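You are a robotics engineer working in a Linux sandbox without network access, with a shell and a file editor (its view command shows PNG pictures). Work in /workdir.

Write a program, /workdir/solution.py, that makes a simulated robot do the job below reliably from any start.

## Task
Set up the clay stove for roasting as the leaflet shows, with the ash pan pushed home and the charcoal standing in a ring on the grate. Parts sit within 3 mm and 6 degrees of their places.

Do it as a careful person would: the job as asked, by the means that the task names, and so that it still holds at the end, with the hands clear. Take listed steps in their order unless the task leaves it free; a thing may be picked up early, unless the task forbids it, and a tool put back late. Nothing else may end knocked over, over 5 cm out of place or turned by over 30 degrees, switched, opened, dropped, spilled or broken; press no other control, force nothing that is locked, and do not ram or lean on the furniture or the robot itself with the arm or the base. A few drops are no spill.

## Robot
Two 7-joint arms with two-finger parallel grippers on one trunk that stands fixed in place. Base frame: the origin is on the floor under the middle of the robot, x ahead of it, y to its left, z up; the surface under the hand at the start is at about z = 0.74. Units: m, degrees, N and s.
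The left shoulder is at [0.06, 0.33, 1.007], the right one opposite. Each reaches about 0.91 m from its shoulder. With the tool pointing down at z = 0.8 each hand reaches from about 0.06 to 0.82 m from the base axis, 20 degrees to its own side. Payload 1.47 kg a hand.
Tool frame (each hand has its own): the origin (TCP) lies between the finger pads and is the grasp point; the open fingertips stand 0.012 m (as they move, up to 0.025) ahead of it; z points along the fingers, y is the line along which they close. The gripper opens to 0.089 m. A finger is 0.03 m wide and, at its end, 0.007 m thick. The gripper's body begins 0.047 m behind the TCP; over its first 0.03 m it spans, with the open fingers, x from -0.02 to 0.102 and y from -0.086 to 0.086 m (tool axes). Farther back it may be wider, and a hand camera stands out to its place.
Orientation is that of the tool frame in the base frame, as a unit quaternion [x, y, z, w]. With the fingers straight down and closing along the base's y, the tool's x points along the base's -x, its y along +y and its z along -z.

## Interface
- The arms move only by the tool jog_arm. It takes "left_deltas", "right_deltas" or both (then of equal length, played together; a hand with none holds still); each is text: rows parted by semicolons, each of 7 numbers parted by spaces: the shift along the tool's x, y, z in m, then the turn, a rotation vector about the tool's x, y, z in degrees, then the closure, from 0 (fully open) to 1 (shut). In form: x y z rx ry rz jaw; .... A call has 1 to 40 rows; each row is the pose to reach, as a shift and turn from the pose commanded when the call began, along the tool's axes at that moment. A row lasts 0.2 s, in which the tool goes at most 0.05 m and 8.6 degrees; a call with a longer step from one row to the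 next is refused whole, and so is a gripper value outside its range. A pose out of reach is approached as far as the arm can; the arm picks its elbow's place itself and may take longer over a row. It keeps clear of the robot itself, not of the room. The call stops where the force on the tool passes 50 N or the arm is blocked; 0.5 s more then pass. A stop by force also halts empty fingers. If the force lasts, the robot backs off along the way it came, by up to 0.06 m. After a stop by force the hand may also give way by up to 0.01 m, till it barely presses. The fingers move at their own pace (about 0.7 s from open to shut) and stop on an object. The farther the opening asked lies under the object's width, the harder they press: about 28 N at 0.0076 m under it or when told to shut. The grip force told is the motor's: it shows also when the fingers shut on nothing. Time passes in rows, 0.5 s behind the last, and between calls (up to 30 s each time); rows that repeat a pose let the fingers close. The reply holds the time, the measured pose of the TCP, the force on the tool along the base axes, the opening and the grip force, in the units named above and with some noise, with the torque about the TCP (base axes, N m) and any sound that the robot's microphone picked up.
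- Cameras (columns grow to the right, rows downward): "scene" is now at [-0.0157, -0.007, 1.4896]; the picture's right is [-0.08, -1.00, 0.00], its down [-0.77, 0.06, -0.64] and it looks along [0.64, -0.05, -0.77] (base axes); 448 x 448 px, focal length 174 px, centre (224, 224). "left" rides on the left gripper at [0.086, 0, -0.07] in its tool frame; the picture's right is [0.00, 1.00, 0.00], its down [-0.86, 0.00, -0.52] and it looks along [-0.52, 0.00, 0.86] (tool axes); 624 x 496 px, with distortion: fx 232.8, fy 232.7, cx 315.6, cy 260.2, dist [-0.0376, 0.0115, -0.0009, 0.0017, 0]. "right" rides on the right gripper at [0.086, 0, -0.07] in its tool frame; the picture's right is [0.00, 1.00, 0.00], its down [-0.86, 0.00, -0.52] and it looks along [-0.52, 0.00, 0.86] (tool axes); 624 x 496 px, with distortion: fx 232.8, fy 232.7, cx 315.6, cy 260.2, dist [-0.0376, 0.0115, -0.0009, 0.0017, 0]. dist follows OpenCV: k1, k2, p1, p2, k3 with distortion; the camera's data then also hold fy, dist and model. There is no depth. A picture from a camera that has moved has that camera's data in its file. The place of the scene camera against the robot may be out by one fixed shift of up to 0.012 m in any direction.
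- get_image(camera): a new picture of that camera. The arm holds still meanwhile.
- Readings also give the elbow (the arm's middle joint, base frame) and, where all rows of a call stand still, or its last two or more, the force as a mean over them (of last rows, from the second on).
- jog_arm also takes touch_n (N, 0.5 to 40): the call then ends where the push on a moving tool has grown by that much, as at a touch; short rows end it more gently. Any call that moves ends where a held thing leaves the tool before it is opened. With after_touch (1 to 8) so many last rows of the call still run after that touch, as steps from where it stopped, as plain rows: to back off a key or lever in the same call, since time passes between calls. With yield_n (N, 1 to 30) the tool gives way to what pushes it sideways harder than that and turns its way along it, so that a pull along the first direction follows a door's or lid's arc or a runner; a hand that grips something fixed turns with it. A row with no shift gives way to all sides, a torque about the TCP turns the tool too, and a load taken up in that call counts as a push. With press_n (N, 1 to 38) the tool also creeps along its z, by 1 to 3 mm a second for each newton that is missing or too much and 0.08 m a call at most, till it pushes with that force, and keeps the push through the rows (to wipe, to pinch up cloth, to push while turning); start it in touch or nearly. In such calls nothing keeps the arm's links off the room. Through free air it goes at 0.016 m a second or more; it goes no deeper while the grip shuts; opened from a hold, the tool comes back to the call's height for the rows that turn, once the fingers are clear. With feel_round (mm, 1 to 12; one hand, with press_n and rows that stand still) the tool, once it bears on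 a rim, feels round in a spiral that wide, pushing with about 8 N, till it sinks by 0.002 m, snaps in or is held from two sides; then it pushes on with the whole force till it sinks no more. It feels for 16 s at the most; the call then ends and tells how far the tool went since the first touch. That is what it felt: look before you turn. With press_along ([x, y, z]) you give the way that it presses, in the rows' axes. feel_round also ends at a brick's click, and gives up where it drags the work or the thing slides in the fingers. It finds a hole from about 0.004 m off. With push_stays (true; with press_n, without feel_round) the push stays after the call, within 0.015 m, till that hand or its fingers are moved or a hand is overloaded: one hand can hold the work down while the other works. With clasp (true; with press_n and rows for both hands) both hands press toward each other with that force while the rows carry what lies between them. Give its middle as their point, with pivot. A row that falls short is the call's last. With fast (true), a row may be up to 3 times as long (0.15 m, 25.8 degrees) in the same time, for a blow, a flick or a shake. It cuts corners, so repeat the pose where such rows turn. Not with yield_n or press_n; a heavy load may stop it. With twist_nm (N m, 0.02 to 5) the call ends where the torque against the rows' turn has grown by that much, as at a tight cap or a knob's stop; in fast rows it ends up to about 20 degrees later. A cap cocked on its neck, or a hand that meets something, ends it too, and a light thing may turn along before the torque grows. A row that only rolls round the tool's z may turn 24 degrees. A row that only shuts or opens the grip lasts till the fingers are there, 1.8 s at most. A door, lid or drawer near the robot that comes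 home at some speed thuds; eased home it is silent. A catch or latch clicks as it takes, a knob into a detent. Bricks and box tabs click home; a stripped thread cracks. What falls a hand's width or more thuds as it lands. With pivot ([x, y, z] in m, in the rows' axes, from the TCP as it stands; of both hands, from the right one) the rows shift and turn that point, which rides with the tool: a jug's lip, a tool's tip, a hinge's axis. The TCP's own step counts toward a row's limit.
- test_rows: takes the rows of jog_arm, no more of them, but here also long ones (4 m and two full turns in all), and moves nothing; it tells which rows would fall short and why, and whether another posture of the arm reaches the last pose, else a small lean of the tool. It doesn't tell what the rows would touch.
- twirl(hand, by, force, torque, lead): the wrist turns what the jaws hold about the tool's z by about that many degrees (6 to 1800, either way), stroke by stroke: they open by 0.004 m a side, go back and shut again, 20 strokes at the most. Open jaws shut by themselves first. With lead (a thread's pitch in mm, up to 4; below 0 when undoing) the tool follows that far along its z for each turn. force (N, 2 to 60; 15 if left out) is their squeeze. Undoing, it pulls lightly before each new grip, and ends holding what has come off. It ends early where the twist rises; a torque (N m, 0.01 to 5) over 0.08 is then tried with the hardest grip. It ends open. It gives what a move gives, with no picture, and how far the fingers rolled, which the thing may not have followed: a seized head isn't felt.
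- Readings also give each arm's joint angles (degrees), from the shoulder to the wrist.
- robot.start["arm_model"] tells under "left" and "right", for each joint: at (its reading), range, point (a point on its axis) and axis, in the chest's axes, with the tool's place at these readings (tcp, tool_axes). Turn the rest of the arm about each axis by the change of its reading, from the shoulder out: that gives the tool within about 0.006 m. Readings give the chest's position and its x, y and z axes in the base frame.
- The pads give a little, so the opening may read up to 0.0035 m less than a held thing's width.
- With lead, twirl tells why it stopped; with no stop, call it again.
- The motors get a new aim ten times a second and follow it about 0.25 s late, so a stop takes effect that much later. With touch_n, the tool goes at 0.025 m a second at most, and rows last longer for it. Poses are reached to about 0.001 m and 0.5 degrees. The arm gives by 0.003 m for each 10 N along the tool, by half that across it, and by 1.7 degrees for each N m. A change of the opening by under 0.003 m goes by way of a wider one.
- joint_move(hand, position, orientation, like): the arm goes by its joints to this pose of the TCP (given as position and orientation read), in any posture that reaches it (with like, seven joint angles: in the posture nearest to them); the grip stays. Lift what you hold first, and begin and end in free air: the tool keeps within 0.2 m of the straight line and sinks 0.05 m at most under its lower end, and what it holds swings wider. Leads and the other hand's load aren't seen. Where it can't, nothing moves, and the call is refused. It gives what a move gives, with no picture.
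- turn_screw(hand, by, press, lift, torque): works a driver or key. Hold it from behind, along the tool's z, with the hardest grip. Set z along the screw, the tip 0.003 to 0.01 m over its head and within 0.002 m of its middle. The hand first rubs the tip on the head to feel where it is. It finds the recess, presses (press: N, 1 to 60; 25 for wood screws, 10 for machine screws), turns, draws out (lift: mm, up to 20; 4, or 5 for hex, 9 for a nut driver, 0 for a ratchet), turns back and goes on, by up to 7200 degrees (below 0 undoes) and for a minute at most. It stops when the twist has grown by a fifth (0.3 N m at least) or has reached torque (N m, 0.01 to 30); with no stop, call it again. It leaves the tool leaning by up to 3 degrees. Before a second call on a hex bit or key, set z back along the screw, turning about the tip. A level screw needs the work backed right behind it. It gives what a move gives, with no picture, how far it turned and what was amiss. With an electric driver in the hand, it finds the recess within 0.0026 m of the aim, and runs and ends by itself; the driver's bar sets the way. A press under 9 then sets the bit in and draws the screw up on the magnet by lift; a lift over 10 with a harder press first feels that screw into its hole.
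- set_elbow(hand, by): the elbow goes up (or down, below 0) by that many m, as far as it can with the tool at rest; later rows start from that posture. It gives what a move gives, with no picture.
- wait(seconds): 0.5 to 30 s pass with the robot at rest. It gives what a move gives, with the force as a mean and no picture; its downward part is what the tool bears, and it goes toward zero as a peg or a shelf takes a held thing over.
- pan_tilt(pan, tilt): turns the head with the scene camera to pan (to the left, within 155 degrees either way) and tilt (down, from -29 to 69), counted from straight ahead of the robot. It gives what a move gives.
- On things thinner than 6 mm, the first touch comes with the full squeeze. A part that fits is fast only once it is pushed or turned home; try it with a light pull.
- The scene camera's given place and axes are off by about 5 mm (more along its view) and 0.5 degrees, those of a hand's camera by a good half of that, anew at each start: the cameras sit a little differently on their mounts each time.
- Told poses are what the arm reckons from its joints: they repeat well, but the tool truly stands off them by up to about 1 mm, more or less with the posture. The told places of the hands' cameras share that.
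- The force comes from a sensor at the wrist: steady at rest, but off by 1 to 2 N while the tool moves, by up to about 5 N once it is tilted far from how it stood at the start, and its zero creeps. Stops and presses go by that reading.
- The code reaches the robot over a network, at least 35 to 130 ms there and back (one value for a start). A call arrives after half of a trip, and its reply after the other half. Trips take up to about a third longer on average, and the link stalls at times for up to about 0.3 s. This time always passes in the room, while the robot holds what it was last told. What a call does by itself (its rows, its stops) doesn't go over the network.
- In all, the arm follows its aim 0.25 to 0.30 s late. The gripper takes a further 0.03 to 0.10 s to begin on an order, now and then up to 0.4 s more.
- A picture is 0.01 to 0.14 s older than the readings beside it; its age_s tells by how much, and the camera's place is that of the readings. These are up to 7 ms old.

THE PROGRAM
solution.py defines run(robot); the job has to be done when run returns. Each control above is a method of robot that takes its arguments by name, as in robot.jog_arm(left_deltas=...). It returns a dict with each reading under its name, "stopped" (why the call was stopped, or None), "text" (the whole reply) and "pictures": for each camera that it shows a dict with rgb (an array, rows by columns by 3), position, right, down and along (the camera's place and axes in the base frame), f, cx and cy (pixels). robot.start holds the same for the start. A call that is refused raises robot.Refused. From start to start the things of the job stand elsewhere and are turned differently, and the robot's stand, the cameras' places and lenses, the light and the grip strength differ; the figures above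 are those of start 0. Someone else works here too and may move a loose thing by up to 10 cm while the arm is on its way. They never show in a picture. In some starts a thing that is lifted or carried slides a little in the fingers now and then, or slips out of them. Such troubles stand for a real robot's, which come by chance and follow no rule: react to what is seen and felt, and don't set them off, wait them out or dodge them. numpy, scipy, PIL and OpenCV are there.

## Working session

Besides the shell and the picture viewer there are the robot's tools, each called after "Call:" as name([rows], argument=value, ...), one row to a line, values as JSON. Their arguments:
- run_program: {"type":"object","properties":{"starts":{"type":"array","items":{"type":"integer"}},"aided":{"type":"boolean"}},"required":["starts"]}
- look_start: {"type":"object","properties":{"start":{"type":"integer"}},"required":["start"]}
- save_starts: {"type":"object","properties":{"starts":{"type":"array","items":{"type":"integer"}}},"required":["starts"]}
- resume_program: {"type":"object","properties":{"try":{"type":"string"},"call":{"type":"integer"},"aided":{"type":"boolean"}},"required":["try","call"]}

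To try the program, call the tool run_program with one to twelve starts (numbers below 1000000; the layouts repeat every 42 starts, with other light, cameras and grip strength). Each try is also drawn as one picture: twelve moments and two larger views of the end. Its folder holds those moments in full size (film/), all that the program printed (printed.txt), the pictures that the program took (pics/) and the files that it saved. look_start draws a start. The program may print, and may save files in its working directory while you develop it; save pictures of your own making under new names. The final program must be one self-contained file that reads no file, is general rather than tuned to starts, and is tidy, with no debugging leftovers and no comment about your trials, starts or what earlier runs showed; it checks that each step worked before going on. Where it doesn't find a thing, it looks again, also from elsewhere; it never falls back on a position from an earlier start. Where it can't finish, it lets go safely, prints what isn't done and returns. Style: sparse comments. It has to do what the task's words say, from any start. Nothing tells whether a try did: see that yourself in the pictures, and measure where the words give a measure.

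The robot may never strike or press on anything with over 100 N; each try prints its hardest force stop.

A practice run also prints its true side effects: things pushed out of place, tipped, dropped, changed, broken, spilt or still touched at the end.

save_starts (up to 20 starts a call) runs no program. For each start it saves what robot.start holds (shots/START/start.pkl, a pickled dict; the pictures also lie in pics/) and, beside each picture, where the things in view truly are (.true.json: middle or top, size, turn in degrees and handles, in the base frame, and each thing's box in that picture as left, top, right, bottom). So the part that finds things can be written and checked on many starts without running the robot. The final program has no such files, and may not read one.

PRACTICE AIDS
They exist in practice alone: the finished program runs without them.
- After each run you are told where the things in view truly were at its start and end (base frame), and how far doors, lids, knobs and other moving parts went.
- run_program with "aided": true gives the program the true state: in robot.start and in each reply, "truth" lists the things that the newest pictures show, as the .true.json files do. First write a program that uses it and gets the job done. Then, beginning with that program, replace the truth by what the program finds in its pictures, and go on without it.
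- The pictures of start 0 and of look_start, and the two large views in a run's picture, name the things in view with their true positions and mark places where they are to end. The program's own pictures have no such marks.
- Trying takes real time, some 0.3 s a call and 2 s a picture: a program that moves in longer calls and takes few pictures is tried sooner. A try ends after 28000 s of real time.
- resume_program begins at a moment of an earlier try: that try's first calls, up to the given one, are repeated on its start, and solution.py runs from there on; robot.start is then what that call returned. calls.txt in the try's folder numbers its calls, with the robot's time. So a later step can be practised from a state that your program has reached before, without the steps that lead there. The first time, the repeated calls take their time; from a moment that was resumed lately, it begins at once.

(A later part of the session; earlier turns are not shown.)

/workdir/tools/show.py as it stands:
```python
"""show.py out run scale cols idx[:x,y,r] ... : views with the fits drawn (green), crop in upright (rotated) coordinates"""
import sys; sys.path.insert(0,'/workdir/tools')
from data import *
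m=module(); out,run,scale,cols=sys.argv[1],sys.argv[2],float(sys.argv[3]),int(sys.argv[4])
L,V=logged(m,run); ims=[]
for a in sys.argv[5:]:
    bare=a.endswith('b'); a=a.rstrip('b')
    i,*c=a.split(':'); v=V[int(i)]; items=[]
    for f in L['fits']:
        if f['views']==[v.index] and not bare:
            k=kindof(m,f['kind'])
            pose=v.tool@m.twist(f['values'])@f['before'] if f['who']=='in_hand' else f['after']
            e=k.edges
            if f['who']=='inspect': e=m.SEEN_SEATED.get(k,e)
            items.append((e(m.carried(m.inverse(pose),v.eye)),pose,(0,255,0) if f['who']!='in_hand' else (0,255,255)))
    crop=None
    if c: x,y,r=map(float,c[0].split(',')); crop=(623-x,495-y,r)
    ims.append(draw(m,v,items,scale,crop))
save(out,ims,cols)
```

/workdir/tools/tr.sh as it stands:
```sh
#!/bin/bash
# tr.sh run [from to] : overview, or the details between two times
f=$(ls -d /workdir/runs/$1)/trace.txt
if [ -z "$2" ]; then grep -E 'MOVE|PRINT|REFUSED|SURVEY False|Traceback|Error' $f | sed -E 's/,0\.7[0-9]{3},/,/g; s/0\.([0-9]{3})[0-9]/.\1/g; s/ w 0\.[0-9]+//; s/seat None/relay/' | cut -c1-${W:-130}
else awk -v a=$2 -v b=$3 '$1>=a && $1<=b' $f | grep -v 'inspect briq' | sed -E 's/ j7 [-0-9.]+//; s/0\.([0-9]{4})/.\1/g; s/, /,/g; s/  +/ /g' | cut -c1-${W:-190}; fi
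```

```bash
cd /workdir; W=170 tools/tr.sh 015_start5; echo; tools/tr.sh 015_start5 140 310
```

```text
  26.9 MOVE briquette  left (.756,.358,6.8) -> (.430,.474,0.0) relay pitch 52 cost 8.6 1.4s
  71.8 MOVE briquette  left (.588,.459,27.7) -> (.405,.574,0.0) relay pitch 15 cost 1.1 2.0s
 106.5 MOVE ash pan  left (.731,.547,-89.7) -> (.355,.674,-90.0) relay pitch 0 cost 2.8 2.1s
 144.8 MOVE ash pan  left (.355,.674,-90.0) -> (.607,.357,-178.1) seat 0 pitch 28 cost 0.3 2.0s
 224.7 PRINT Looking again, as the ash pan did not go in.
 243.2 MOVE ash pan  left (.355,.675,-90.0) -> (.607,.357,-178.1) seat 0 pitch 28 cost 1.0 1.1s
 305.0 PRINT Looking again, as the ash pan did not get to the door.
 347.4 MOVE ash pan  left (.356,.676,-90.7) -> (.607,.356,-178.1) seat 0 pitch 28 cost 1.7 1.7s
 411.4 MOVE grate  left (.750,.674,30.1) -> (.608,.307,.815,2.0) seat 1 pitch 15 cost 2.5 0.2s
 446.1 MOVE briquette  left (.457,.372,11.5) -> (.589,.271,.828,2.0) seat 3 pitch 15 cost 1.2 0.1s
 475.0 MOVE briquette  left (.537,.532,41.5) -> (.649,.311,.828,122.2) seat 5 pitch 0 cost 0.7 0.1s
 507.0 MOVE briquette  left (.384,.388,4.9) -> (.587,.342,.828,-178.0) seat 7 pitch 0 cost 0.8 0.2s
 541.8 MOVE briquette  left (.430,.473,0.4) -> (.630,.272,.828,121.9) seat 4 pitch 0 cost 1.6 0.2s
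 577.5 MOVE briquette  left (.405,.574,-0.4) -> (.568,.306,.828,-58.0) seat 2 pitch 0 cost 1.6 0.2s
 608.8 MOVE briquette  left (.571,.683,10.4) -> (.627,.345,.828,62.1) seat 6 pitch 0 cost 1.6 0.1s
 639.8 NO MOVE
 639.8 PRINT Looking again, as there is no way on with the briquette.
 667.5 SURVEY False stov(0.609,0.308,-178) tray(0.605,-0.018,88) tray(0.665,0.625,88) leaf(0.871,0.040,-90) gril(0.636,-0.015,171) pot (0.472,-0.076,1) pot (0.419,0.212,-
 704.9 SURVEY False stov(0.609,0.308,-178) tray(0.605,-0.017,88) tray(0.663,0.626,88) leaf(0.870,0.046,-90) gril(0.636,-0.015,171) pot (0.472,-0.076,-1) pot (0.470,0.097,
 741.2 MOVE briquette  right (.479,-.522,43.4) -> (.355,-.075,0.0) relay pitch 0 cost 3.7 0.1s
 760.5 PRINT Looking again, as the briquette is not where it was.
 815.9 SURVEY False stov(0.609,0.308,-178) tray(0.605,-0.018,88) tray(0.663,0.630,90) leaf(0.871,0.041,-90) gril(0.636,-0.015,171) pot (0.472,-0.076,-1) pot (0.470,0.097,
 853.7 NO MOVE
 863.7 PRINT Not in place: 1 briquette, 3 pot rest, 1 grill

 141.1 #58 probe l [.2787,0.675,.7704] w .0179 F [0.9,-0.2,1.0] M [0.07,-0.04,0.0] TOUCH
 142.2 #59 grip l [.2788,.6743,.7702] w .0251 F [0.2,0.3,-0.1] M [-0.04,0.03,0.0] 
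 144.8 #60 slide l [.2789,.6743,1.025] w .0251 F [0.2,-0.4,-0.1] M [0.08,0.04,0.0] 
 144.8 MOVE ash pan left (.3550,.6742,.7400,-90.0) -> (.6074,.3570,.7540,-178.1) seat 0 pitch 28 w 0.018 cost 0.3 2.0s
 147.8 #61 grip l [.2791,.6743,1.0247] w .0346 F [0.2,-0.1,0.1] M [0.02,0.02,0.0] 
 151.7 #62 travel l [.2712,.6739,1.0252] w .0346 F [-0.1,0.0,-0.1] M [0.0,-0.01,0.01] 
 152.7 #63 slide l [.2713,.6745,.9746] w .0346 F [0.3,0.2,0.3] M [-0.02,0.08,0.0] 
 159.3 #64 probe l [.2712,.6744,.8242] w .0346 F [0.0,-0.2,0.2] M [0.02,0.03,0.02] 
 159.3 view 14 l take
 159.3 fit take ash pan (.3550,.6750,.7400,-90.4) 0.96 d [-0.8,-0.0,0.0] -0.4
 162.0 #66 probe l [.2708,.6758,.7736] w .0346 F [0.1,0.0,0.4] M [0.01,0.05,0.03] 
 163.2 #67 grip l [.2711,.6757,.7737] w .0179 F [0.1,-0.3,0.2] M [0.01,0.01,-0.02] 
 166.0 #68 slide l [.2708,.6755,1.0244] w .0179 F [0.2,0.1,-1.0] M [-0.02,0.13,0.0] 
 168.4 #69 travel l [.5947,.5864,1.0251] w .0179 F [0.0,0.3,-1.0] M [0.06,0.01,0.0] 
 176.4 #70 probe l [.5998,.5892,.8415] w .0179 F [0.1,0.4,-1.4] M [0.01,0.03,0.0] 
 176.4 view 15 l push_in
 176.4 fit in_hand [0.5,-0.0,-0.0] [0.0,0.0,0.0] [0.74,0.73,0.78,0.25,0.16,0.2,0.06]
 179.2 #72 probe l [.5993,.5882,.7916] w .0179 F [0.3,0.1,-0.6] M [0.05,0.07,-0.01] 
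 181.6 #73 probe l [.6004,.5599,.7919] w .0179 F [-0.3,1.4,-0.9] M [0.04,0.0,-0.01] TOUCH
 182.5 #74 slide l [.6003,0.567,.7912] w .0179 F [-0.4,0.3,-1.3] M [0.03,-0.05,0.03] 
 184.1 #75 probe l [.5979,.5598,.7919] w .0179 F [0.3,1.1,-0.9] M [0.03,0.0,0.04] TOUCH
 185.1 #76 slide l [.5974,.5669,.7911] w .0179 F [0.0,-0.5,-1.5] M [0.13,0.01,0.01] 
 186.7 #77 probe l [0.603,.5601,.7918] w .0179 F [-0.1,0.2,-1.3] M [0.13,0.05,-0.04] TOUCH
 187.5 #78 slide l [0.603,.5672,.7913] w .0179 F [-0.2,0.2,-1.2] M [0.05,-0.01,0.02] 
 189.1 #79 probe l [.6006,.5596,.7953] w .0179 F [0.0,0.5,-1.1] M [0.02,0.01,0.01] TOUCH
 190.0 #80 slide l [.6007,.5679,.7945] w .0179 F [0.0,0.1,-1.6] M [0.03,0.02,-0.01] 
 191.5 #81 probe l [.6007,.5599,.7901] w .0179 F [-0.1,0.8,-0.4] M [-0.01,-0.02,0.02] TOUCH
 192.3 #82 slide l [.6005,.5683,0.79] w .0179 F [0.3,-0.7,2.4] M [-0.19,0.07,-0.01] 
 194.0 #83 probe l [.5961,.5598,.7927] w .0179 F [0.0,1.2,-1.0] M [0.09,0.0,0.04] TOUCH
 194.8 #84 slide l [.5954,.5672,.7926] w .0179 F [0.6,0.3,-1.4] M [0.03,0.1,-0.04] 
 196.6 #85 probe l [.6048,0.56,.7933] w .0179 F [0.1,1.7,-0.9] M [0.05,-0.01,0.06] TOUCH
 197.5 #86 slide l [.6047,.5674,.7924] w .0179 F [0.0,0.0,-1.3] M [0.07,0.02,0.0] 
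 199.2 #87 probe l [.5976,.5596,.7949] w .0179 F [0.3,1.6,-1.7] M [0.04,0.05,-0.02] TOUCH
 200.0 #88 slide l [.5975,.5673,.7951] w .0179 F [0.1,0.4,-1.5] M [0.01,0.03,0.0] 
 201.6 #89 probe l [.6031,.5589,.7947] w .0179 F [0.0,1.2,-1.4] M [0.03,0.02,0.05] TOUCH
 202.4 #90 slide l [.6023,.5668,0.794] w .0179 F [-0.1,0.2,-1.5] M [0.03,0.0,0.02] 
 203.4 #91 slide l [.5997,0.588,.7913] w .0179 F [-0.3,0.5,-1.2] M [0.01,-0.02,0.01] 
 206.0 #92 slide l [.5944,.5854,1.0248] w .0179 F [0.1,0.3,-1.4] M [0.04,0.03,0.0] 
 208.4 #93 travel l [.2711,.6757,1.0248] w .0179 F [0.4,-0.2,-0.5] M [0.02,0.2,0.02] 
 217.0 #94 probe l [.2711,.6756,.8237] w .0179 F [-0.2,-0.2,-0.3] M [0.02,0.14,0.03] 
 219.6 #95 probe l [.2711,.6756,.7847] w .0179 F [-0.1,-0.1,-1.1] M [0.0,0.1,0.01] TOUCH
 221.0 #96 probe l [.2708,.6759,.7742] w .0179 F [0.0,0.2,0.2] M [0.0,0.0,0.03] TOUCH
 222.0 #97 grip l [0.271,0.676,.7742] w .0251 F [0.1,-0.1,0.5] M [0.02,0.07,0.02] 
 224.7 #98 slide l [.2711,.6757,1.0254] w .0251 F [0.0,0.1,0.1] M [-0.02,0.02,0.0] 
 224.7 PRINT Looking again,as the ash pan did not go in.
 225.8 #99 grip l [.2709,.6757,1.0252] w .0889 F [0.0,0.2,0.0] M [-0.02,0.01,-0.01] 
 228.7 #100 travel l [.3704,.1781,1.0551] w .0889 F [0.5,0.4,0.3] M [-0.05,0.09,-0.02] 
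 228.7 view 16 l survey
 231.0 #102 travel l [.6958,.0784,1.0604] w .0889 F [0.2,0.1,0.0] M [-0.02,0.05,0.0] 
 231.0 view 17 l survey
 232.5 #104 travel l [.6914,.4011,1.061] w .0889 F [0.1,0.2,0.3] M [-0.01,0.06,0.0] 
 232.5 view 18 l survey
 234.6 #106 travel l [.2799,.4942,1.0795] w .0889 F [0.0,0.2,0.2] M [-0.02,0.02,0.0] 
 234.6 view 19 l survey
 237.5 #108 travel r [.3713,-.1788,1.0551] w .0889 F [-0.7,-0.1,-0.1] M [0.03,-0.1,-0.02] 
 237.5 view 20 r survey
 239.6 #110 travel r [.6954,-.0782,1.0599] w .0889 F [-0.8,0.3,-0.2] M [-0.03,-0.12,-0.04] 
 239.6 view 21 r survey
 241.1 #112 travel r [.6917,-.4013,1.0609] w .0889 F [-1.0,-0.2,-0.1] M [0.02,-0.15,-0.01] 
 241.1 view 22 r survey
 243.2 #114 travel r [.2791,-.4944,1.0798] w .0889 F [-0.3,-0.1,0.2] M [0.02,-0.03,-0.01] 
 243.2 view 23 r survey
 243.2 SURVEY True stov(0.609,0.308,-178) tray(0.605,-0.018,88) tray(0.662,0.630,91) leaf(0.871,0.039,-89) ash (0.355,0.675,-90) grat(0.750,0.676,31) gril(0.636,-0.014,173) pot (0.472,-0.076
 243.2 MOVE ash pan left (.3550,.6755,.7400,-90.0) -> (.6076,.3573,.7540,-178.1) seat 0 pitch 28 w 0.018 cost 1.0 1.1s
 254.1 #116 grip l [.2799,0.494,1.0795] w .0334 F [0.3,0.1,0.1] M [-0.01,0.05,0.0] 
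 255.8 #117 travel l [.2707,.6754,1.0248] w .0334 F [0.3,0.0,0.3] M [0.01,0.08,0.01] 
 256.9 #118 slide l [.2709,.6755,.9753] w .0334 F [-0.2,-0.2,0.8] M [0.03,0.05,0.02] 
 263.4 #119 probe l [.2708,.6756,.8245] w .0334 F [0.3,-0.1,0.0] M [0.01,0.06,0.03] 
 263.4 view 24 l take
 263.4 fit take ash pan (.3555,.6757,.7400,-90.6) 0.95 d [-0.2,0.5,0.0] -0.6
 266.2 #121 probe l [.2715,.6763,.7741] w .0334 F [-0.2,-0.2,0.1] M [0.03,0.0,0.03] 
 267.2 #122 grip l [.2715,.6762,.7742] w .0179 F [-0.1,-0.2,-0.1] M [-0.01,0.02,0.01] 
 269.8 #123 slide l [.2714,.6761,1.0247] w .0179 F [0.0,-0.5,-1.5] M [0.07,0.09,0.05] 
 272.2 #124 travel l [.5951,.5863,1.0251] w .0179 F [-0.2,0.2,-1.4] M [0.05,0.01,0.01] 
 280.2 #125 probe l [0.6,.5897,.8411] w .0179 F [0.0,0.2,-0.9] M [0.08,0.01,0.0] 
 280.2 view 25 l push_in
 280.2 fit in_hand [-0.4,0.1,2.5] [-0.0,-0.0,0.0] [0.67,0.79,0.65,0.71,0.18,0.19,0.15]
 283.2 #127 probe l [.5996,.5902,.7942] w .0179 F [0.1,0.2,-0.6] M [-0.02,0.03,-0.01] TOUCH
 285.9 #128 slide l [.5945,.5881,1.0252] w .0179 F [-0.3,0.3,-1.2] M [0.04,-0.01,0.02] 
 288.4 #129 travel l [.2711,0.676,1.0246] w .0179 F [0.6,-0.2,-0.7] M [0.03,0.21,0.03] 
 296.9 #130 probe l [.2713,.6767,.8238] w .0179 F [0.4,0.0,-0.9] M [0.0,0.18,0.01] 
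 299.5 #131 probe l [.2716,.6764,.7837] w .0179 F [0.0,-0.2,-1.4] M [0.02,0.09,0.02] TOUCH
 301.0 #132 probe l [.2715,.6778,.7743] w .0179 F [-0.2,0.5,0.5] M [-0.02,0.11,-0.01] TOUCH
 302.4 #133 grip l [0.272,.6766,.7745] w .0251 F [0.0,0.3,0.0] M [-0.03,0.01,0.0] 
 305.0 #134 slide l [.2713,.6761,1.0247] w .0251 F [0.5,0.0,0.0] M [-0.01,0.09,0.01] 
 305.0 PRINT Looking again,as the ash pan did not get to the door.
 306.4 #135 grip l [.2713,.6763,1.0249] w .0889 F [0.4,-0.2,0.2] M [0.02,0.09,0.03] 
 309.3 #136 travel l [.3706,.1782,1.0543] w .0889 F [0.4,0.0,0.0] M [-0.01,0.08,-0.01] 
 309.3 view 26 l survey
```

```bash
cd /workdir; tools/tr.sh 015_start5 347 412; cat runs/015_start5/printed.txt | tail -40 | cut -c1-250
```

```text
 347.4 #166 travel r [.2793,-.4942,1.0801] w .0889 F [-0.1,0.0,0.2] M [0.0,0.0,-0.01] 
 347.4 view 41 r survey
 347.4 SURVEY True stov(0.609,0.308,-178) tray(0.605,-0.018,88) tray(0.663,0.630,90) leaf(0.870,0.046,-90) ash (0.357,0.677,-91) grat(0.750,0.674,30) gril(0.636,-0.013,173) pot (0.472,-0.076
 347.4 MOVE ash pan left (.3566,.6765,.7400,-90.7) -> (.6077,.3567,.7540,-178.1) seat 0 pitch 28 w 0.018 cost 1.7 1.7s
 365.1 #168 grip l [.2807,0.494,1.0798] w .0346 F [0.2,-0.3,-0.2] M [0.06,0.04,0.0] 
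 366.9 #169 travel l [0.273,.6776,1.0248] w .0346 F [0.2,-0.1,0.4] M [0.02,0.07,0.02] 
 367.9 #170 slide l [.2731,.6778,.9749] w .0346 F [0.1,0.2,-0.1] M [-0.01,0.02,0.0] 
 374.5 #171 probe l [.2731,.6776,.8243] w .0346 F [0.2,-0.4,0.4] M [0.06,0.07,0.05] 
 374.5 view 42 l take
 374.5 fit take ash pan (.3558,.6768,.7400,-91.0) 0.96 d [-0.3,-0.8,0.0] -0.4
 377.2 #173 probe l [.2724,.6785,.7742] w .0346 F [-0.2,0.1,0.5] M [-0.01,0.01,0.01] 
 378.2 #174 grip l [.2726,.6782,.7741] w .0179 F [0.1,0.1,0.4] M [0.01,0.02,-0.01] 
 380.8 #175 slide l [.2722,.6777,1.0248] w .0179 F [-0.2,0.0,-1.0] M [0.0,0.09,0.01] 
 383.2 #176 travel l [.5956,.5856,1.0248] w .0179 F [0.2,0.8,-1.4] M [-0.04,0.04,-0.01] 
 391.3 #177 probe l [.6005,.5886,.8412] w .0179 F [-0.1,0.4,-1.0] M [0.05,0.01,0.01] 
 391.3 view 43 l push_in
 391.3 fit in_hand [0.6,0.0,1.0] [-0.0,0.0,0.0] [0.82,0.66,0.77,0.64,0.14,0.24,0.08]
 394.0 #179 probe l [.6005,.5885,.7924] w .0179 F [0.1,0.4,-1.4] M [0.02,0.03,0.0] 
 401.1 #180 probe l [.6051,.4405,.7926] w .0179 F [0.5,1.3,-1.2] M [0.05,0.05,0.0] TOUCH
 402.2 #181 slide l [.6053,.4435,.7899] w .0179 F [0.2,0.4,-1.1] M [0.04,0.05,-0.01] 
 403.4 #182 probe l [.6046,.4405,0.789] w .0179 F [0.1,0.8,-1.4] M [0.09,0.03,0.02] TOUCH
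 404.4 #183 grip l [.6056,.4409,.7894] w .0251 F [0.1,0.1,-0.5] M [-0.05,0.03,0.0] 
 405.2 #184 slide l [.6046,.4542,.8153] w .0251 F [-0.2,0.2,-0.6] M [-0.07,-0.01,0.01] 
 407.4 #185 slide l [.6049,.4548,1.0245] w .0251 F [-0.5,0.3,-0.7] M [-0.07,-0.05,0.04] 
 408.6 #186 grip l [.6053,.4549,1.0251] w .0889 F [-0.5,0.4,-0.1] M [-0.06,-0.04,0.04] 
 411.4 #187 travel l [.6068,.3393,1.0248] w .0889 F [0.7,0.2,0.4] M [-0.03,0.1,0.04] 
 411.4 view 44 l inspect
 411.4 fit see_stove stove (.6089,.3078,.7400,-178.0) 1.00 d [0.4,-0.1,0.0] 0.1
 411.4 fit inspect ash pan (.6077,.3567,.7540,-178.0) 0.79 d [-0.5,0.1,0.0] -0.0
 411.4 MOVE grate left (.7504,.6742,.7450,30.1) -> (.6089,.3078,.8150,2.0) seat 1 pitch 15 w 0.018 cost 2.5 0.2s
Looking again, as the ash pan did not go in.
Looking again, as the ash pan did not get to the door.
Looking again, as there is no way on with the briquette.
Looking again, as the briquette is not where it was.
Not in place: 1 briquette, 3 pot rest, 1 grill
```

```bash
cd /workdir; python tools/show.py a.png 015_start5 1 3 15 25 43
```

```text
(no output)
```

View /workdir/v/a.png

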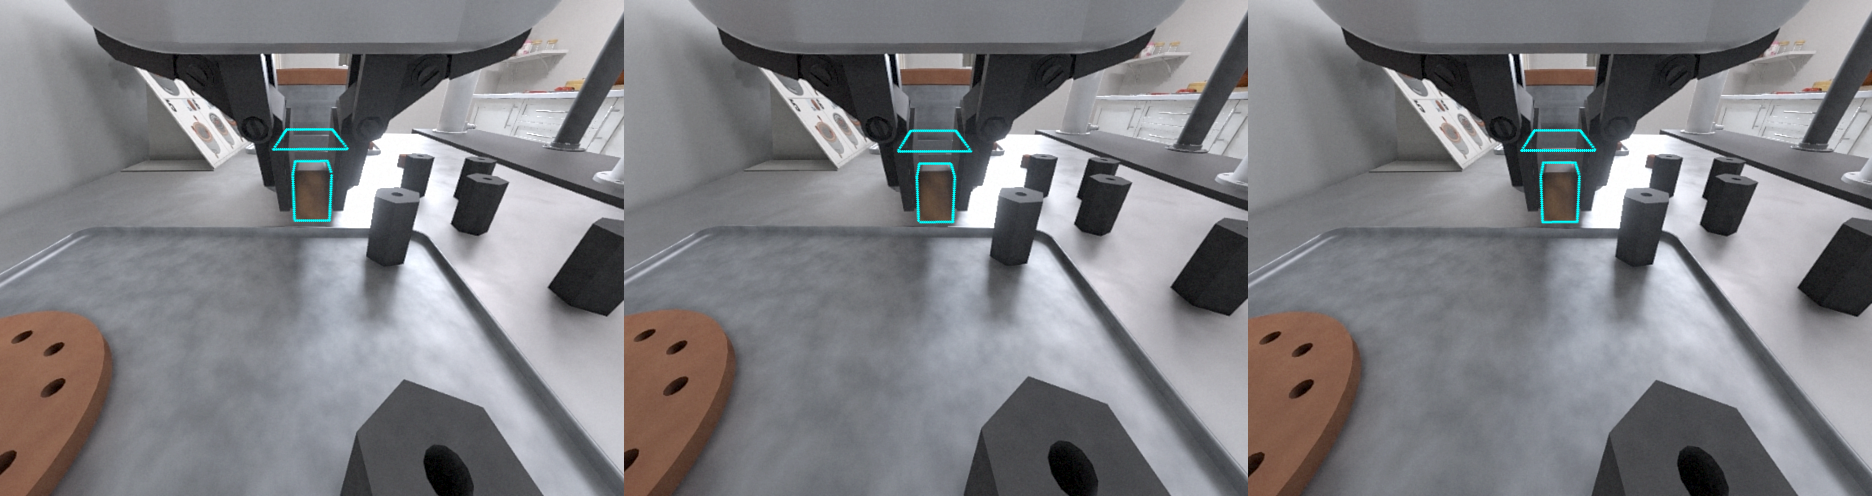

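```bash
cd /workdir; python tools/show.py a.png 015_start5 3.5 3 15:312,155,80b 25:312,155,80b 43:312,155,80b 15:312,155,80 25:312,155,80 43:312,155,80
```

```text
(no output)
```

View /workdir/v/a.png

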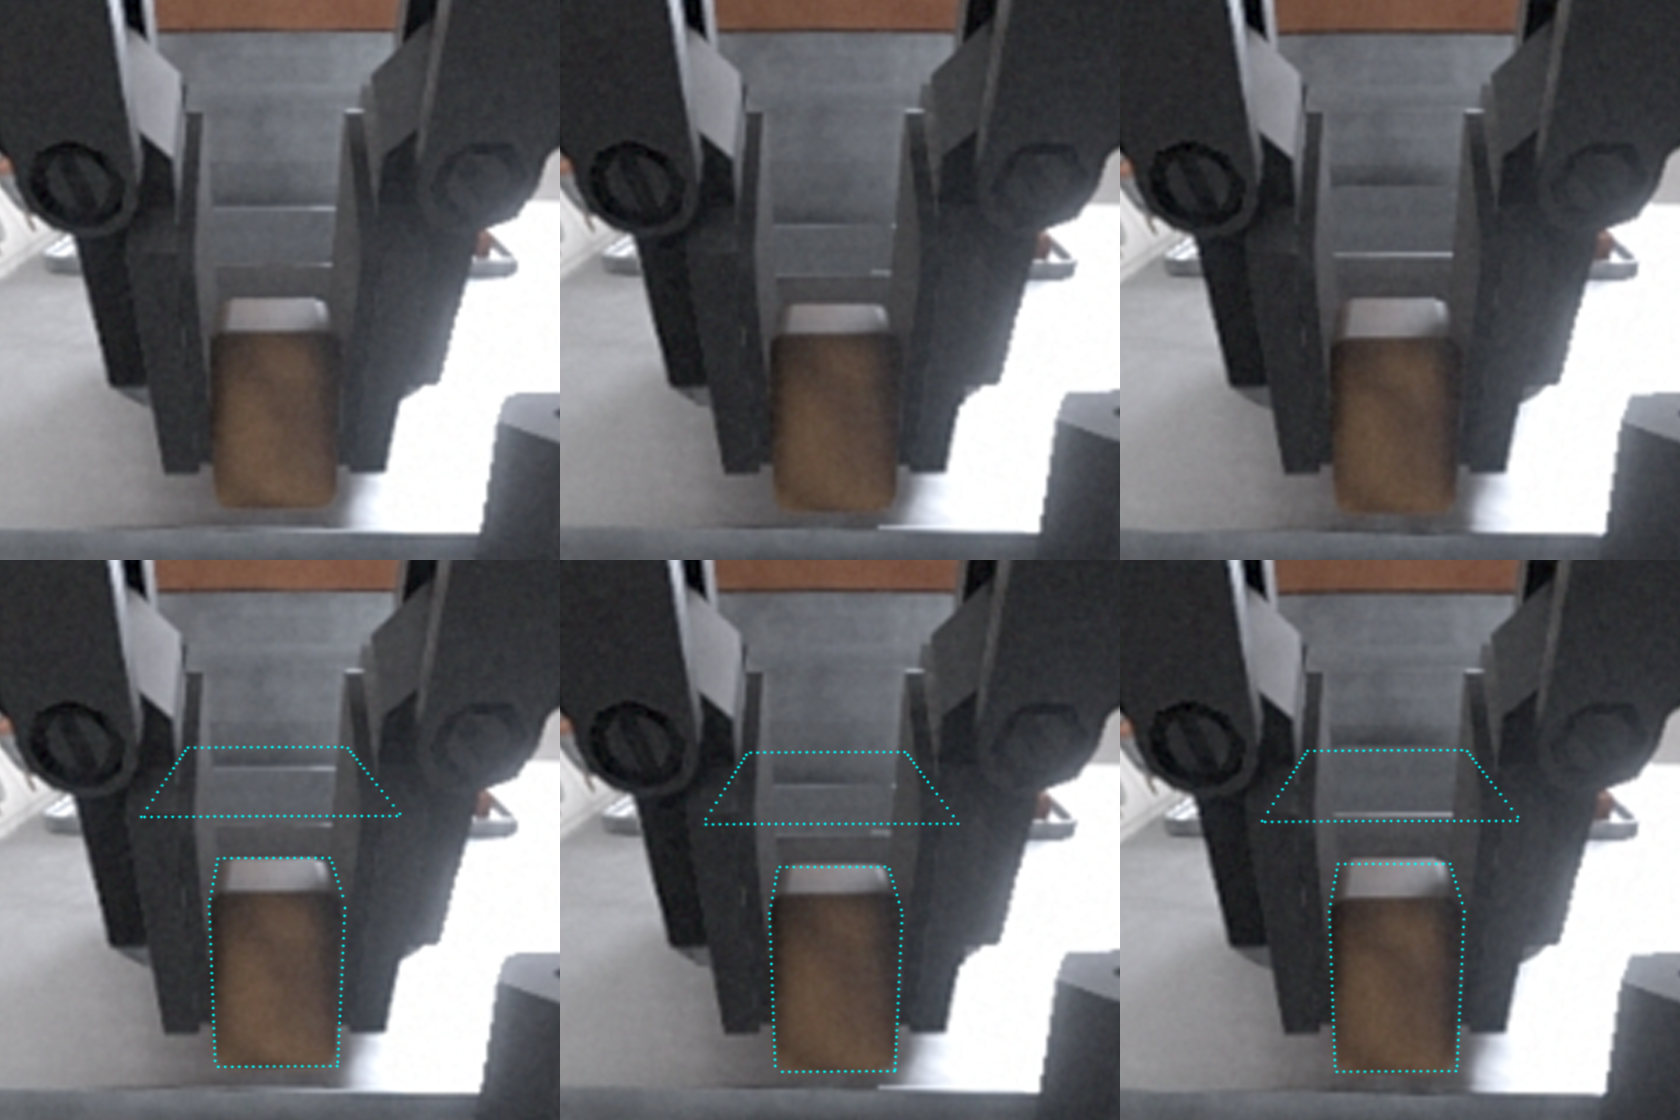

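```bash
cd /workdir; awk '$1>=600 && $1<=670' runs/015_start5/trace.txt | grep -E 'fit|view|MOVE' | cut -c1-150; for r in runs/01[235]_start*; do echo -n "$(basename $r): "; awk '/fit in_hand/&&f==1{f=2} /push_in/{f=1} f==2&&/probe/{n++} /inspect/{if(f==2){printf "%d ",n; f=0;n=0}}' $r/trace.txt; grep -c feel_home $r/trace.txt; done
```

```text
 608.8    view 62 l inspect
 608.8    fit see_stove stove (0.6087,0.3091,0.7400,-177.9) 0.99 d [-0.2, -2.0, 0.0] 0.4
 608.8    fit inspect briquette (0.5891,0.2722,0.8280,-116.8) 1.00 d [0.8, -0.1, 0.0] 1.1
 608.8    fit inspect briquette (0.6500,0.3113,0.8280,1.5) 0.98 d [0.4, 0.7, 0.0] -0.6
 608.8    fit inspect briquette (0.5875,0.3443,0.8280,121.5) 1.00 d [0.1, -0.7, 0.0] -0.6
 608.8    fit inspect briquette (0.5689,0.3079,0.8280,-178.9) 1.00 d [-1.2, -0.2, 0.0] -1.0
 608.8 MOVE briquette  left (0.5714,0.6835,0.7450,10.4) -> (0.6279,0.3453,0.8280,62.1) seat 6 pitch 0 w 0.031 cost 1.6 0.1s
 617.8    view 63 l take
 617.8    fit take briquette (0.5711,0.6825,0.7450,9.9) 1.00 d [-0.5, -0.9, 0.0] -0.5
 617.8    fit take briquette (0.5704,0.6822,0.7450,26.6) 0.67 d [-1.5, -0.6, 0.0] -3.8
 617.8    fit take briquette (0.5719,0.6825,0.7450,-7.4) 0.61 d [0.7, -0.9, 0.0] 2.2
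 628.7    view 64 l set_down
 628.7    fit in_hand [0.6, 0.0, 3.9] [0.0, 0.0, -0.0] [0.59, 0.59, 0.59, 0.56, 0.56, 0.3, 0.29]
 628.7    fit see_stove stove (0.6092,0.3073,0.7400,-178.0) 0.98 d [-0.5, 1.8, 0.0] -0.1
 639.8    view 65 l inspect
 639.8    fit see_stove stove (0.6090,0.3074,0.7400,-178.0) 1.00 d [0.3, -0.1, 0.0] -0.0
 639.8    fit inspect briquette (0.5891,0.2705,0.8280,-118.0) 1.00 d [0.9, -0.2, 0.0] 0.1
 639.8    fit inspect briquette (0.6503,0.3095,0.8280,2.8) 0.98 d [0.4, 0.6, 0.0] 0.8
 639.8    fit inspect briquette (0.5878,0.3427,0.8280,122.4) 1.00 d [0.2, -0.7, 0.0] 0.4
 639.8    fit inspect briquette (0.5690,0.3064,0.8280,-178.5) 1.00 d [-1.0, -0.4, 0.0] -0.4
 639.8    fit inspect briquette (0.6292,0.3445,0.8280,61.1) 0.84 d [1.2, -0.4, 0.0] -0.9
 639.8 NO MOVE
 642.4    view 66 l survey
 645.3    view 67 l survey
 647.6    view 68 l survey
 650.5    view 69 l survey
 652.6    view 70 r survey
 654.7    view 71 r survey
 656.2    view 72 r survey
 659.1    view 73 r survey
 667.5    view 74 l inspect
 667.5    fit see_stove stove (0.6088,0.3080,0.7400,-178.1) 1.00 d [0.8, -0.1, 0.0] 0.0
 667.5    fit inspect briquette (0.5889,0.2708,0.8280,-117.8) 1.00 d [1.2, -0.1, 0.0] 0.3
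 667.5    fit inspect briquette (0.6502,0.3099,0.8280,1.7) 1.00 d [0.4, 0.5, 0.0] -0.3
 667.5    fit inspect briquette (0.5876,0.3432,0.8280,122.5) 1.00 d [0.1, -0.6, 0.0] 0.6
 667.5    fit inspect briquette (0.5688,0.3067,0.8280,-178.3) 1.00 d [-1.0, -0.0, 0.0] -0.2
 667.5    fit inspect briquette (0.6290,0.3449,0.8280,62.3) 0.90 d [1.0, -0.4, 0.0] 0.4
012_start0: 7 0
013_start1: 3 0
013_start2: 3 0
013_start3: 3 0
013_start9: 3 0
015_start13: 3 0
015_start15: 3 0
015_start18: 0
015_start24: 3 1
015_start26: 3 0
015_start32: 3 0
015_start34: 3 1
015_start37: 3 0
015_start4: 3 0
015_start40: 3 1
015_start41: 3 1
015_start5: 26 0
```

```bash
cd /workdir; awk '$1>=541 && $1<=609' runs/015_start5/trace.txt | sed -E 's/ j7 [-0-9.]+//; s/0\.([0-9]{4})/.\1/g; s/, /,/g; s/  +/ /g'| cut -c1-150; python tools/show.py a.png 015_start5 2.5 3 59:312,248,120 62:312,248,120 65:312,248,120
```

```text
 541.8 #256 travel l [.6092,.2606,1.0253] w .0889 F [0.2,0.3,-0.1] M [-0.02,0.03,0.03] 
 541.8 view 56 l inspect
 541.8 fit see_stove stove (.6089,.3073,.7400,-178.1) 1.00 d [0.3,0.9,0.0] -0.0
 541.8 fit inspect briquette (.5890,.2703,.8280,-118.1) 1.00 d [1.0,-0.1,0.0] 0.1
 541.8 fit inspect briquette (.6501,.3092,.8280,1.2) 1.00 d [0.3,0.5,0.0] -0.7
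 541.8 fit inspect briquette (.5877,.3425,.8280,122.5) 1.00 d [0.1,-0.6,0.0] 0.6
 541.8 MOVE briquette left (.4300,.4732,.7400,0.4) -> (.6305,.2725,.8280,121.9) seat 4 pitch 0 w 0.031 cost 1.6 0.2s
 543.3 #258 grip l [.6094,.2599,1.0255] w .0467 F [0.5,0.0,0.1] M [0.0,0.06,0.04] 
 548.4 #259 travel l [.4297,.4736,1.0254] w .0464 F [0.1,0.2,0.1] M [-0.03,0.03,0.01] 
 549.4 #260 slide l [.4297,.4731,.9675] w .0467 F [0.0,0.0,0.2] M [0.01,0.0,0.0] 
 554.6 #261 probe l [.4299,.4727,.8514] w .0464 F [0.3,-0.2,0.0] M [0.02,0.04,0.01] 
 554.6 view 57 l take
 554.6 fit take briquette (.4295,.4723,.7400,-0.3) 0.99 d [-0.5,-0.9,0.0] -0.7
 554.6 fit take briquette (.4287,.4719,.7400,15.5) 0.65 d [-1.7,-0.8,0.0] -4.8
 554.6 fit take briquette (.4304,.4720,.7400,-16.9) 0.69 d [0.7,-1.0,0.0] 2.8
 557.4 #263 probe l [.4292,.4724,.8016] w .0464 F [0.1,0.1,-0.1] M [-0.03,0.02,0.0] 
 558.6 #264 grip l [.4291,.4724,.8017] w .0312 F [-0.1,-0.1,0.2] M [0.01,0.06,0.01] 
 561.0 #265 slide l [.4295,.4722,1.0254] w .0312 F [0.2,0.4,-0.4] M [-0.05,0.03,0.0] 
 564.7 #266 travel l [.6304,.2729,1.0251] w .0312 F [0.0,0.2,-0.6] M [-0.03,0.01,0.01] 
 567.1 #267 probe l [.6306,0.273,.9796] w .0312 F [0.0,-0.3,0.0] M [0.05,0.02,0.02] 
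 567.1 view 58 l set_down
 567.1 fit in_hand [0.4,-0.1,0.4] [0.0,0.0,-0.0] [0.51,0.51,0.51,0.22,0.21,0.22,0.22]
 567.1 fit see_stove stove (.6095,.3080,.7400,-178.2) 0.98 d [-0.6,-0.7,0.0] -0.1
 571.9 #269 probe l [.6315,.2731,.8885] w .0312 F [0.4,0.3,0.5] M [-0.05,-0.01,0.01] TOUCH
 573.0 #270 grip l [.6305,.2727,.8885] w 0.038 F [0.2,0.0,0.2] M [0.01,0.04,0.01] 
 574.8 #271 slide l [.6306,.2733,1.0248] w 0.038 F [0.2,0.2,-0.6] M [-0.03,0.04,0.01] 
 576.0 #272 grip l [.6307,.2733,1.0245] w .0885 F [0.4,0.3,-0.1] M [-0.04,0.06,0.01] 
 577.5 #273 travel l [.5675,.2836,1.0255] w .0885 F [0.4,0.0,0.6] M [-0.02,0.1,0.03] 
 577.5 view 59 l inspect
 577.5 fit see_stove stove (.6090,.3074,.7400,-178.0) 1.00 d [0.5,0.6,0.0] 0.2
 577.5 fit inspect briquette (.5891,.2703,.8280,-118.1) 1.00 d [1.1,-0.2,0.0] -0.0
 577.5 fit inspect briquette (.6502,.3093,.8280,2.5) 1.00 d [0.3,0.5,0.0] 0.6
 577.5 fit inspect briquette (.5876,.3426,.8280,121.9) 0.98 d [0.2,-0.5,0.0] -0.1
 577.5 fit inspect briquette (.6323,.2739,.8280,-58.9) 1.00 d [-0.3,2.1,0.0] -0.8
 577.5 MOVE briquette left (.4056,.5748,.7400,-0.4) -> (.5681,.3060,.8280,-58.0) seat 2 pitch 0 w 0.031 cost 1.6 0.2s
 579.1 #275 grip l [.5679,.2833,1.0256] w .0467 F [0.1,0.0,0.4] M [-0.01,0.05,0.02] 
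 582.2 #276 travel l [.4057,0.575,1.025] w .0467 F [0.4,0.1,0.0] M [-0.02,0.08,0.01] 
 583.2 #277 slide l [.4056,.5752,.9679] w .0467 F [0.3,0.3,-0.1] M [-0.05,0.04,0.01] 
 588.4 #278 probe l [.4058,.5746,.8517] w .0467 F [0.1,0.2,-0.1] M [-0.01,0.02,0.0] 
 588.4 view 60 l take
 588.4 fit take briquette (.4054,.5738,.7400,0.3) 1.00 d [-0.2,-1.0,0.0] 0.7
 588.4 fit take briquette (.4051,.5730,.7400,13.4) 0.73 d [-1.0,-1.5,0.0] -6.2
 588.4 fit take briquette (.4060,.5746,.7400,-16.5) 0.59 d [0.4,0.0,0.0] 3.9
 591.2 #280 probe l [.4054,.5739,.8015] w .0467 F [0.1,0.5,0.0] M [-0.07,0.02,0.01] 
 592.4 #281 grip l [.4054,.5739,.8016] w .0312 F [0.4,0.4,0.5] M [-0.05,0.04,0.01] 
 594.6 #282 slide l [.4051,.5738,1.025] w .0312 F [0.4,0.5,-1.4] M [-0.07,0.05,0.01] 
 596.2 #283 travel l [.5694,.3042,1.0252] w .0312 F [0.4,-0.2,-0.8] M [0.01,0.05,0.01] 
 598.6 #284 probe l [.5682,.3061,.9793] w .0312 F [0.1,-0.2,-0.4] M [0.02,0.03,0.01] 
 598.6 view 61 l set_down
 598.6 fit in_hand [0.3,-0.0,0.0] [-0.0,-0.0,-0.0] [0.41,0.39,0.39,0.15,0.14,0.16,0.16]
 598.6 fit see_stove stove (.6085,.3071,.7400,-178.3) 0.90 d [0.5,0.3,0.0] -0.3
 603.4 #286 probe l [.5683,.3061,.8885] w .0312 F [0.5,-0.1,-0.1] M [0.01,0.04,0.01] TOUCH
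 604.4 #287 grip l [.5682,.3061,.8885] w 0.038 F [0.2,0.1,-0.2] M [-0.01,0.04,0.01] 
 606.2 #288 slide l [.5672,.3061,1.0245] w 0.038 F [0.0,0.1,-0.6] M [-0.01,0.0,0.01] 
 607.5 #289 grip l [.5674,0.306,1.0246] w .0885 F [0.0,0.6,-0.1] M [-0.09,0.0,0.01] 
 608.8 #290 travel l [.6087,.3557,1.0253] w .0885 F [-0.1,0.9,-1.1] M [-0.19,0.01,0.02] 
 608.8 view 62 l inspect
 608.8 fit see_stove stove (.6087,.3091,.7400,-177.9) 0.99 d [-0.2,-2.0,0.0] 0.4
 608.8 fit inspect briquette (.5891,.2722,.8280,-116.8) 1.00 d [0.8,-0.1,0.0] 1.1
 608.8 fit inspect briquette (.6500,.3113,.8280,1.5) 0.98 d [0.4,0.7,0.0] -0.6
 608.8 fit inspect briquette (.5875,.3443,.8280,121.5) 1.00 d [0.1,-0.7,0.0] -0.6
 608.8 fit inspect briquette (.5689,.3079,.8280,-178.9) 1.00 d [-1.2,-0.2,0.0] -1.0
 608.8 MOVE briquette left (.5714,.6835,.7450,10.4) -> (.6279,.3453,.8280,62.1) seat 6 pitch 0 w 0.031 cost 1.6 0.1s
```

```bash
cd /workdir; W=150 tools/tr.sh 015_start15 | tail -5; t=$(grep 'MOVE grill' runs/015_start15/trace.txt | tail -1 | awk '{print $1}'); tools/tr.sh 015_start15 $t 2000; grep -h 'inspect grill' runs/01[235]*/trace.txt | cut -c1-100
```

```text
 582.2 MOVE pot rest  left (.443,.112,-0.8) -> (.626,.235,.890,36.3) seat 8 pitch 0 cost 0.1 0.6s
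 613.5 MOVE pot rest  left (.372,.015,1.4) -> (.590,.087,.890,176.3) seat 9 pitch 0 cost 0.3 0.4s
 646.9 MOVE pot rest  left (.339,-.255,2.9) -> (.735,.130,.890,116.2) seat 10 pitch 15 cost 1.4 0.3s
 682.6 MOVE grill  right (.636,-.183,11.1) -> (.650,.152,.914,16.3) seat 11 pitch 30 cost 1.7 0.0s
 722.1 PRINT The stove is set up.
 682.6 #341 travel l [.6082,.1764,1.0248] w .0888 F [-1.3,-2.9,0.0] M [0.39,-0.16,0.21] 
 682.6 view 63 l inspect
 682.6 fit see_stove stove (.6506,.1520,.7400,16.3) 1.00 d [0.3,0.1,0.0] -0.0
 682.6 fit inspect pot rest (.6253,.2375,.8900,16.3) 1.00 d [-0.2,1.7,0.0] -0.0
 682.6 fit inspect pot rest (.5895,.0884,.8900,16.3) 1.00 d [-0.7,-0.1,0.0] -0.0
 682.6 fit inspect pot rest (.7359,.1314,.8900,16.3) 1.00 d [0.3,0.1,0.0] -0.0
 682.6 MOVE grill right (.6363,-.1835,.7450,11.1) -> (.6506,.1520,.9140,16.3) seat 11 pitch 30 w 0.008 cost 1.7 0.0s
 685.2 #343 travel l [.2795,.4942,1.0807] w .0888 F [-0.2,-0.8,0.3] M [0.12,-0.02,0.01] 
 688.4 #344 travel r [.6087,.1265,1.0258] w .0884 F [1.0,0.6,-0.7] M [-0.06,0.07,0.0] 
 688.4 view 64 r carry
 688.4 fit see_stove stove (.6498,.1510,.7400,16.3) 1.00 d [-1.1,-0.7,0.0] -0.0
 690.9 #346 grip r [.6083,.1274,1.0255] w 0.024 F [0.7,0.5,-0.9] M [-0.05,0.02,0.0] 
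 693.4 #347 travel r [0.628,-.1839,1.0251] w 0.024 F [1.0,0.6,-0.5] M [-0.08,0.06,-0.02] 
 695.2 #348 slide r [.6278,-.1854,.9761] w 0.024 F [0.8,0.5,-0.5] M [-0.06,0.04,-0.01] 
 701.7 #349 probe r [.6281,-.1848,.8314] w 0.024 F [1.1,0.5,-0.5] M [-0.06,0.08,-0.02] 
 701.7 view 65 r take
 701.7 fit take grill (.6351,-.1848,.7450,10.2) 0.64 d [-1.4,-1.1,0.0] -0.9
 704.7 #351 probe r [.6272,-.1866,.7819] w 0.024 F [1.0,0.7,-0.6] M [-0.09,0.07,-0.03] 
 705.8 #352 grip r [.6273,-0.187,.7822] w 0.008 F [1.5,-0.4,0.4] M [-0.2,0.37,0.01] 
 708.5 #353 slide r [.6268,-.1865,1.0253] w 0.008 F [0.9,0.3,-4.3] M [-0.04,0.08,-0.01] 
 710.4 #354 travel r [.6426,.1482,1.0246] w 0.008 F [1.0,0.0,-4.8] M [0.01,0.06,0.03] 
 711.2 #355 slide r [.6422,.1491,.9954] w 0.008 F [1.0,0.4,-2.2] M [-0.07,0.16,0.01] 
 711.2 view 66 r set_down
 711.2 fit in_hand [-0.4,0.0,1.3] [0.0,-0.3,0.1] [0.83,0.83,0.84,0.83,0.76,0.38,0.34]
 711.2 fit see_stove stove (.6478,.1502,.7400,16.3) 0.46 d [-2.1,-0.2,0.0] -0.0
 714.3 #357 probe r [.6397,.1479,.9507] w 0.008 F [1.0,0.7,-3.2] M [0.03,-0.02,-0.03] TOUCH
 715.4 #358 grip r [.6398,.1479,.9508] w .0148 F [1.1,0.4,-0.5] M [-0.04,0.07,0.01] 
 716.8 #359 slide r [.6395,.1482,1.0253] w .0148 F [0.7,0.9,-0.7] M [-0.1,0.02,-0.05] 
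 718.3 #360 grip r [.6397,.1477,1.0257] w .0884 F [0.8,0.3,-0.6] M [-0.04,0.04,0.0] 
 719.5 #361 travel r [0.606,.1265,1.0248] w .0884 F [1.1,0.4,-1.0] M [-0.02,0.08,0.03] 
 719.5 view 67 r inspect
 719.5 fit inspect grill (.6478,.1504,.9140,16.0) 0.84 d [0.1,0.2,0.0] -0.3
 722.1 #363 travel r [.2795,-.4937,1.0799] w .0884 F [0.8,0.1,0.2] M [-0.03,0.09,0.01] 
 722.1 PRINT The stove is set up.
 756.0    fit inspect grill (0.6247,-0.0824,0.9140,-89.9) 0.91 d [-1.3, -0.5, 0.0] 0.3
 713.6    fit inspect grill (0.5346,-0.0324,0.9140,-176.5) 0.88 d [0.0, 0.8, 0.0] -0.1
 776.3    fit inspect grill (0.5627,0.0084,0.9140,9.6) 0.85 d [0.7, -0.2, 0.0] 0.0
 716.2    fit inspect grill (0.5621,-0.0218,0.9140,-6.3) 0.85 d [0.5, -0.0, 0.0] -0.0
 737.4    fit inspect grill (0.5533,0.0050,0.9140,156.5) 0.84 d [0.0, -0.4, 0.0] 0.1
 792.4    fit inspect grill (0.5478,-0.0295,0.9140,-168.0) 0.93 d [-0.4, 0.3, 0.0] -0.0
 719.5    fit inspect grill (0.6478,0.1504,0.9140,16.0) 0.84 d [0.1, 0.2, 0.0] -0.3
 756.6    fit inspect grill (0.4093,-0.0328,0.9140,-4.5) 0.87 d [0.6, -0.0, 0.0] -0.2
 586.4    fit inspect grill (0.4499,-0.0765,0.9140,-12.8) 0.92 d [-0.7, 0.1, 0.0] -0.3
 704.3    fit inspect grill (0.5120,-0.0584,0.9140,-152.7) 0.85 d [-0.2, -0.2, 0.0] -0.1
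 626.4    fit inspect grill (0.5388,0.0107,0.9140,-163.2) 0.87 d [-0.1, 0.8, 0.0] 0.1
 632.5    fit inspect grill (0.6140,-0.1299,0.9140,-90.0) 0.89 d [-0.4, 0.4, 0.0] 0.1
 672.1    fit inspect grill (0.5699,0.0052,0.9140,-143.6) 0.87 d [-1.0, 0.2, 0.0] 0.2
 861.0    fit inspect grill (0.4637,0.0403,0.9140,-7.1) 0.92 d [-0.3, -0.3, 0.0] -0.1
```

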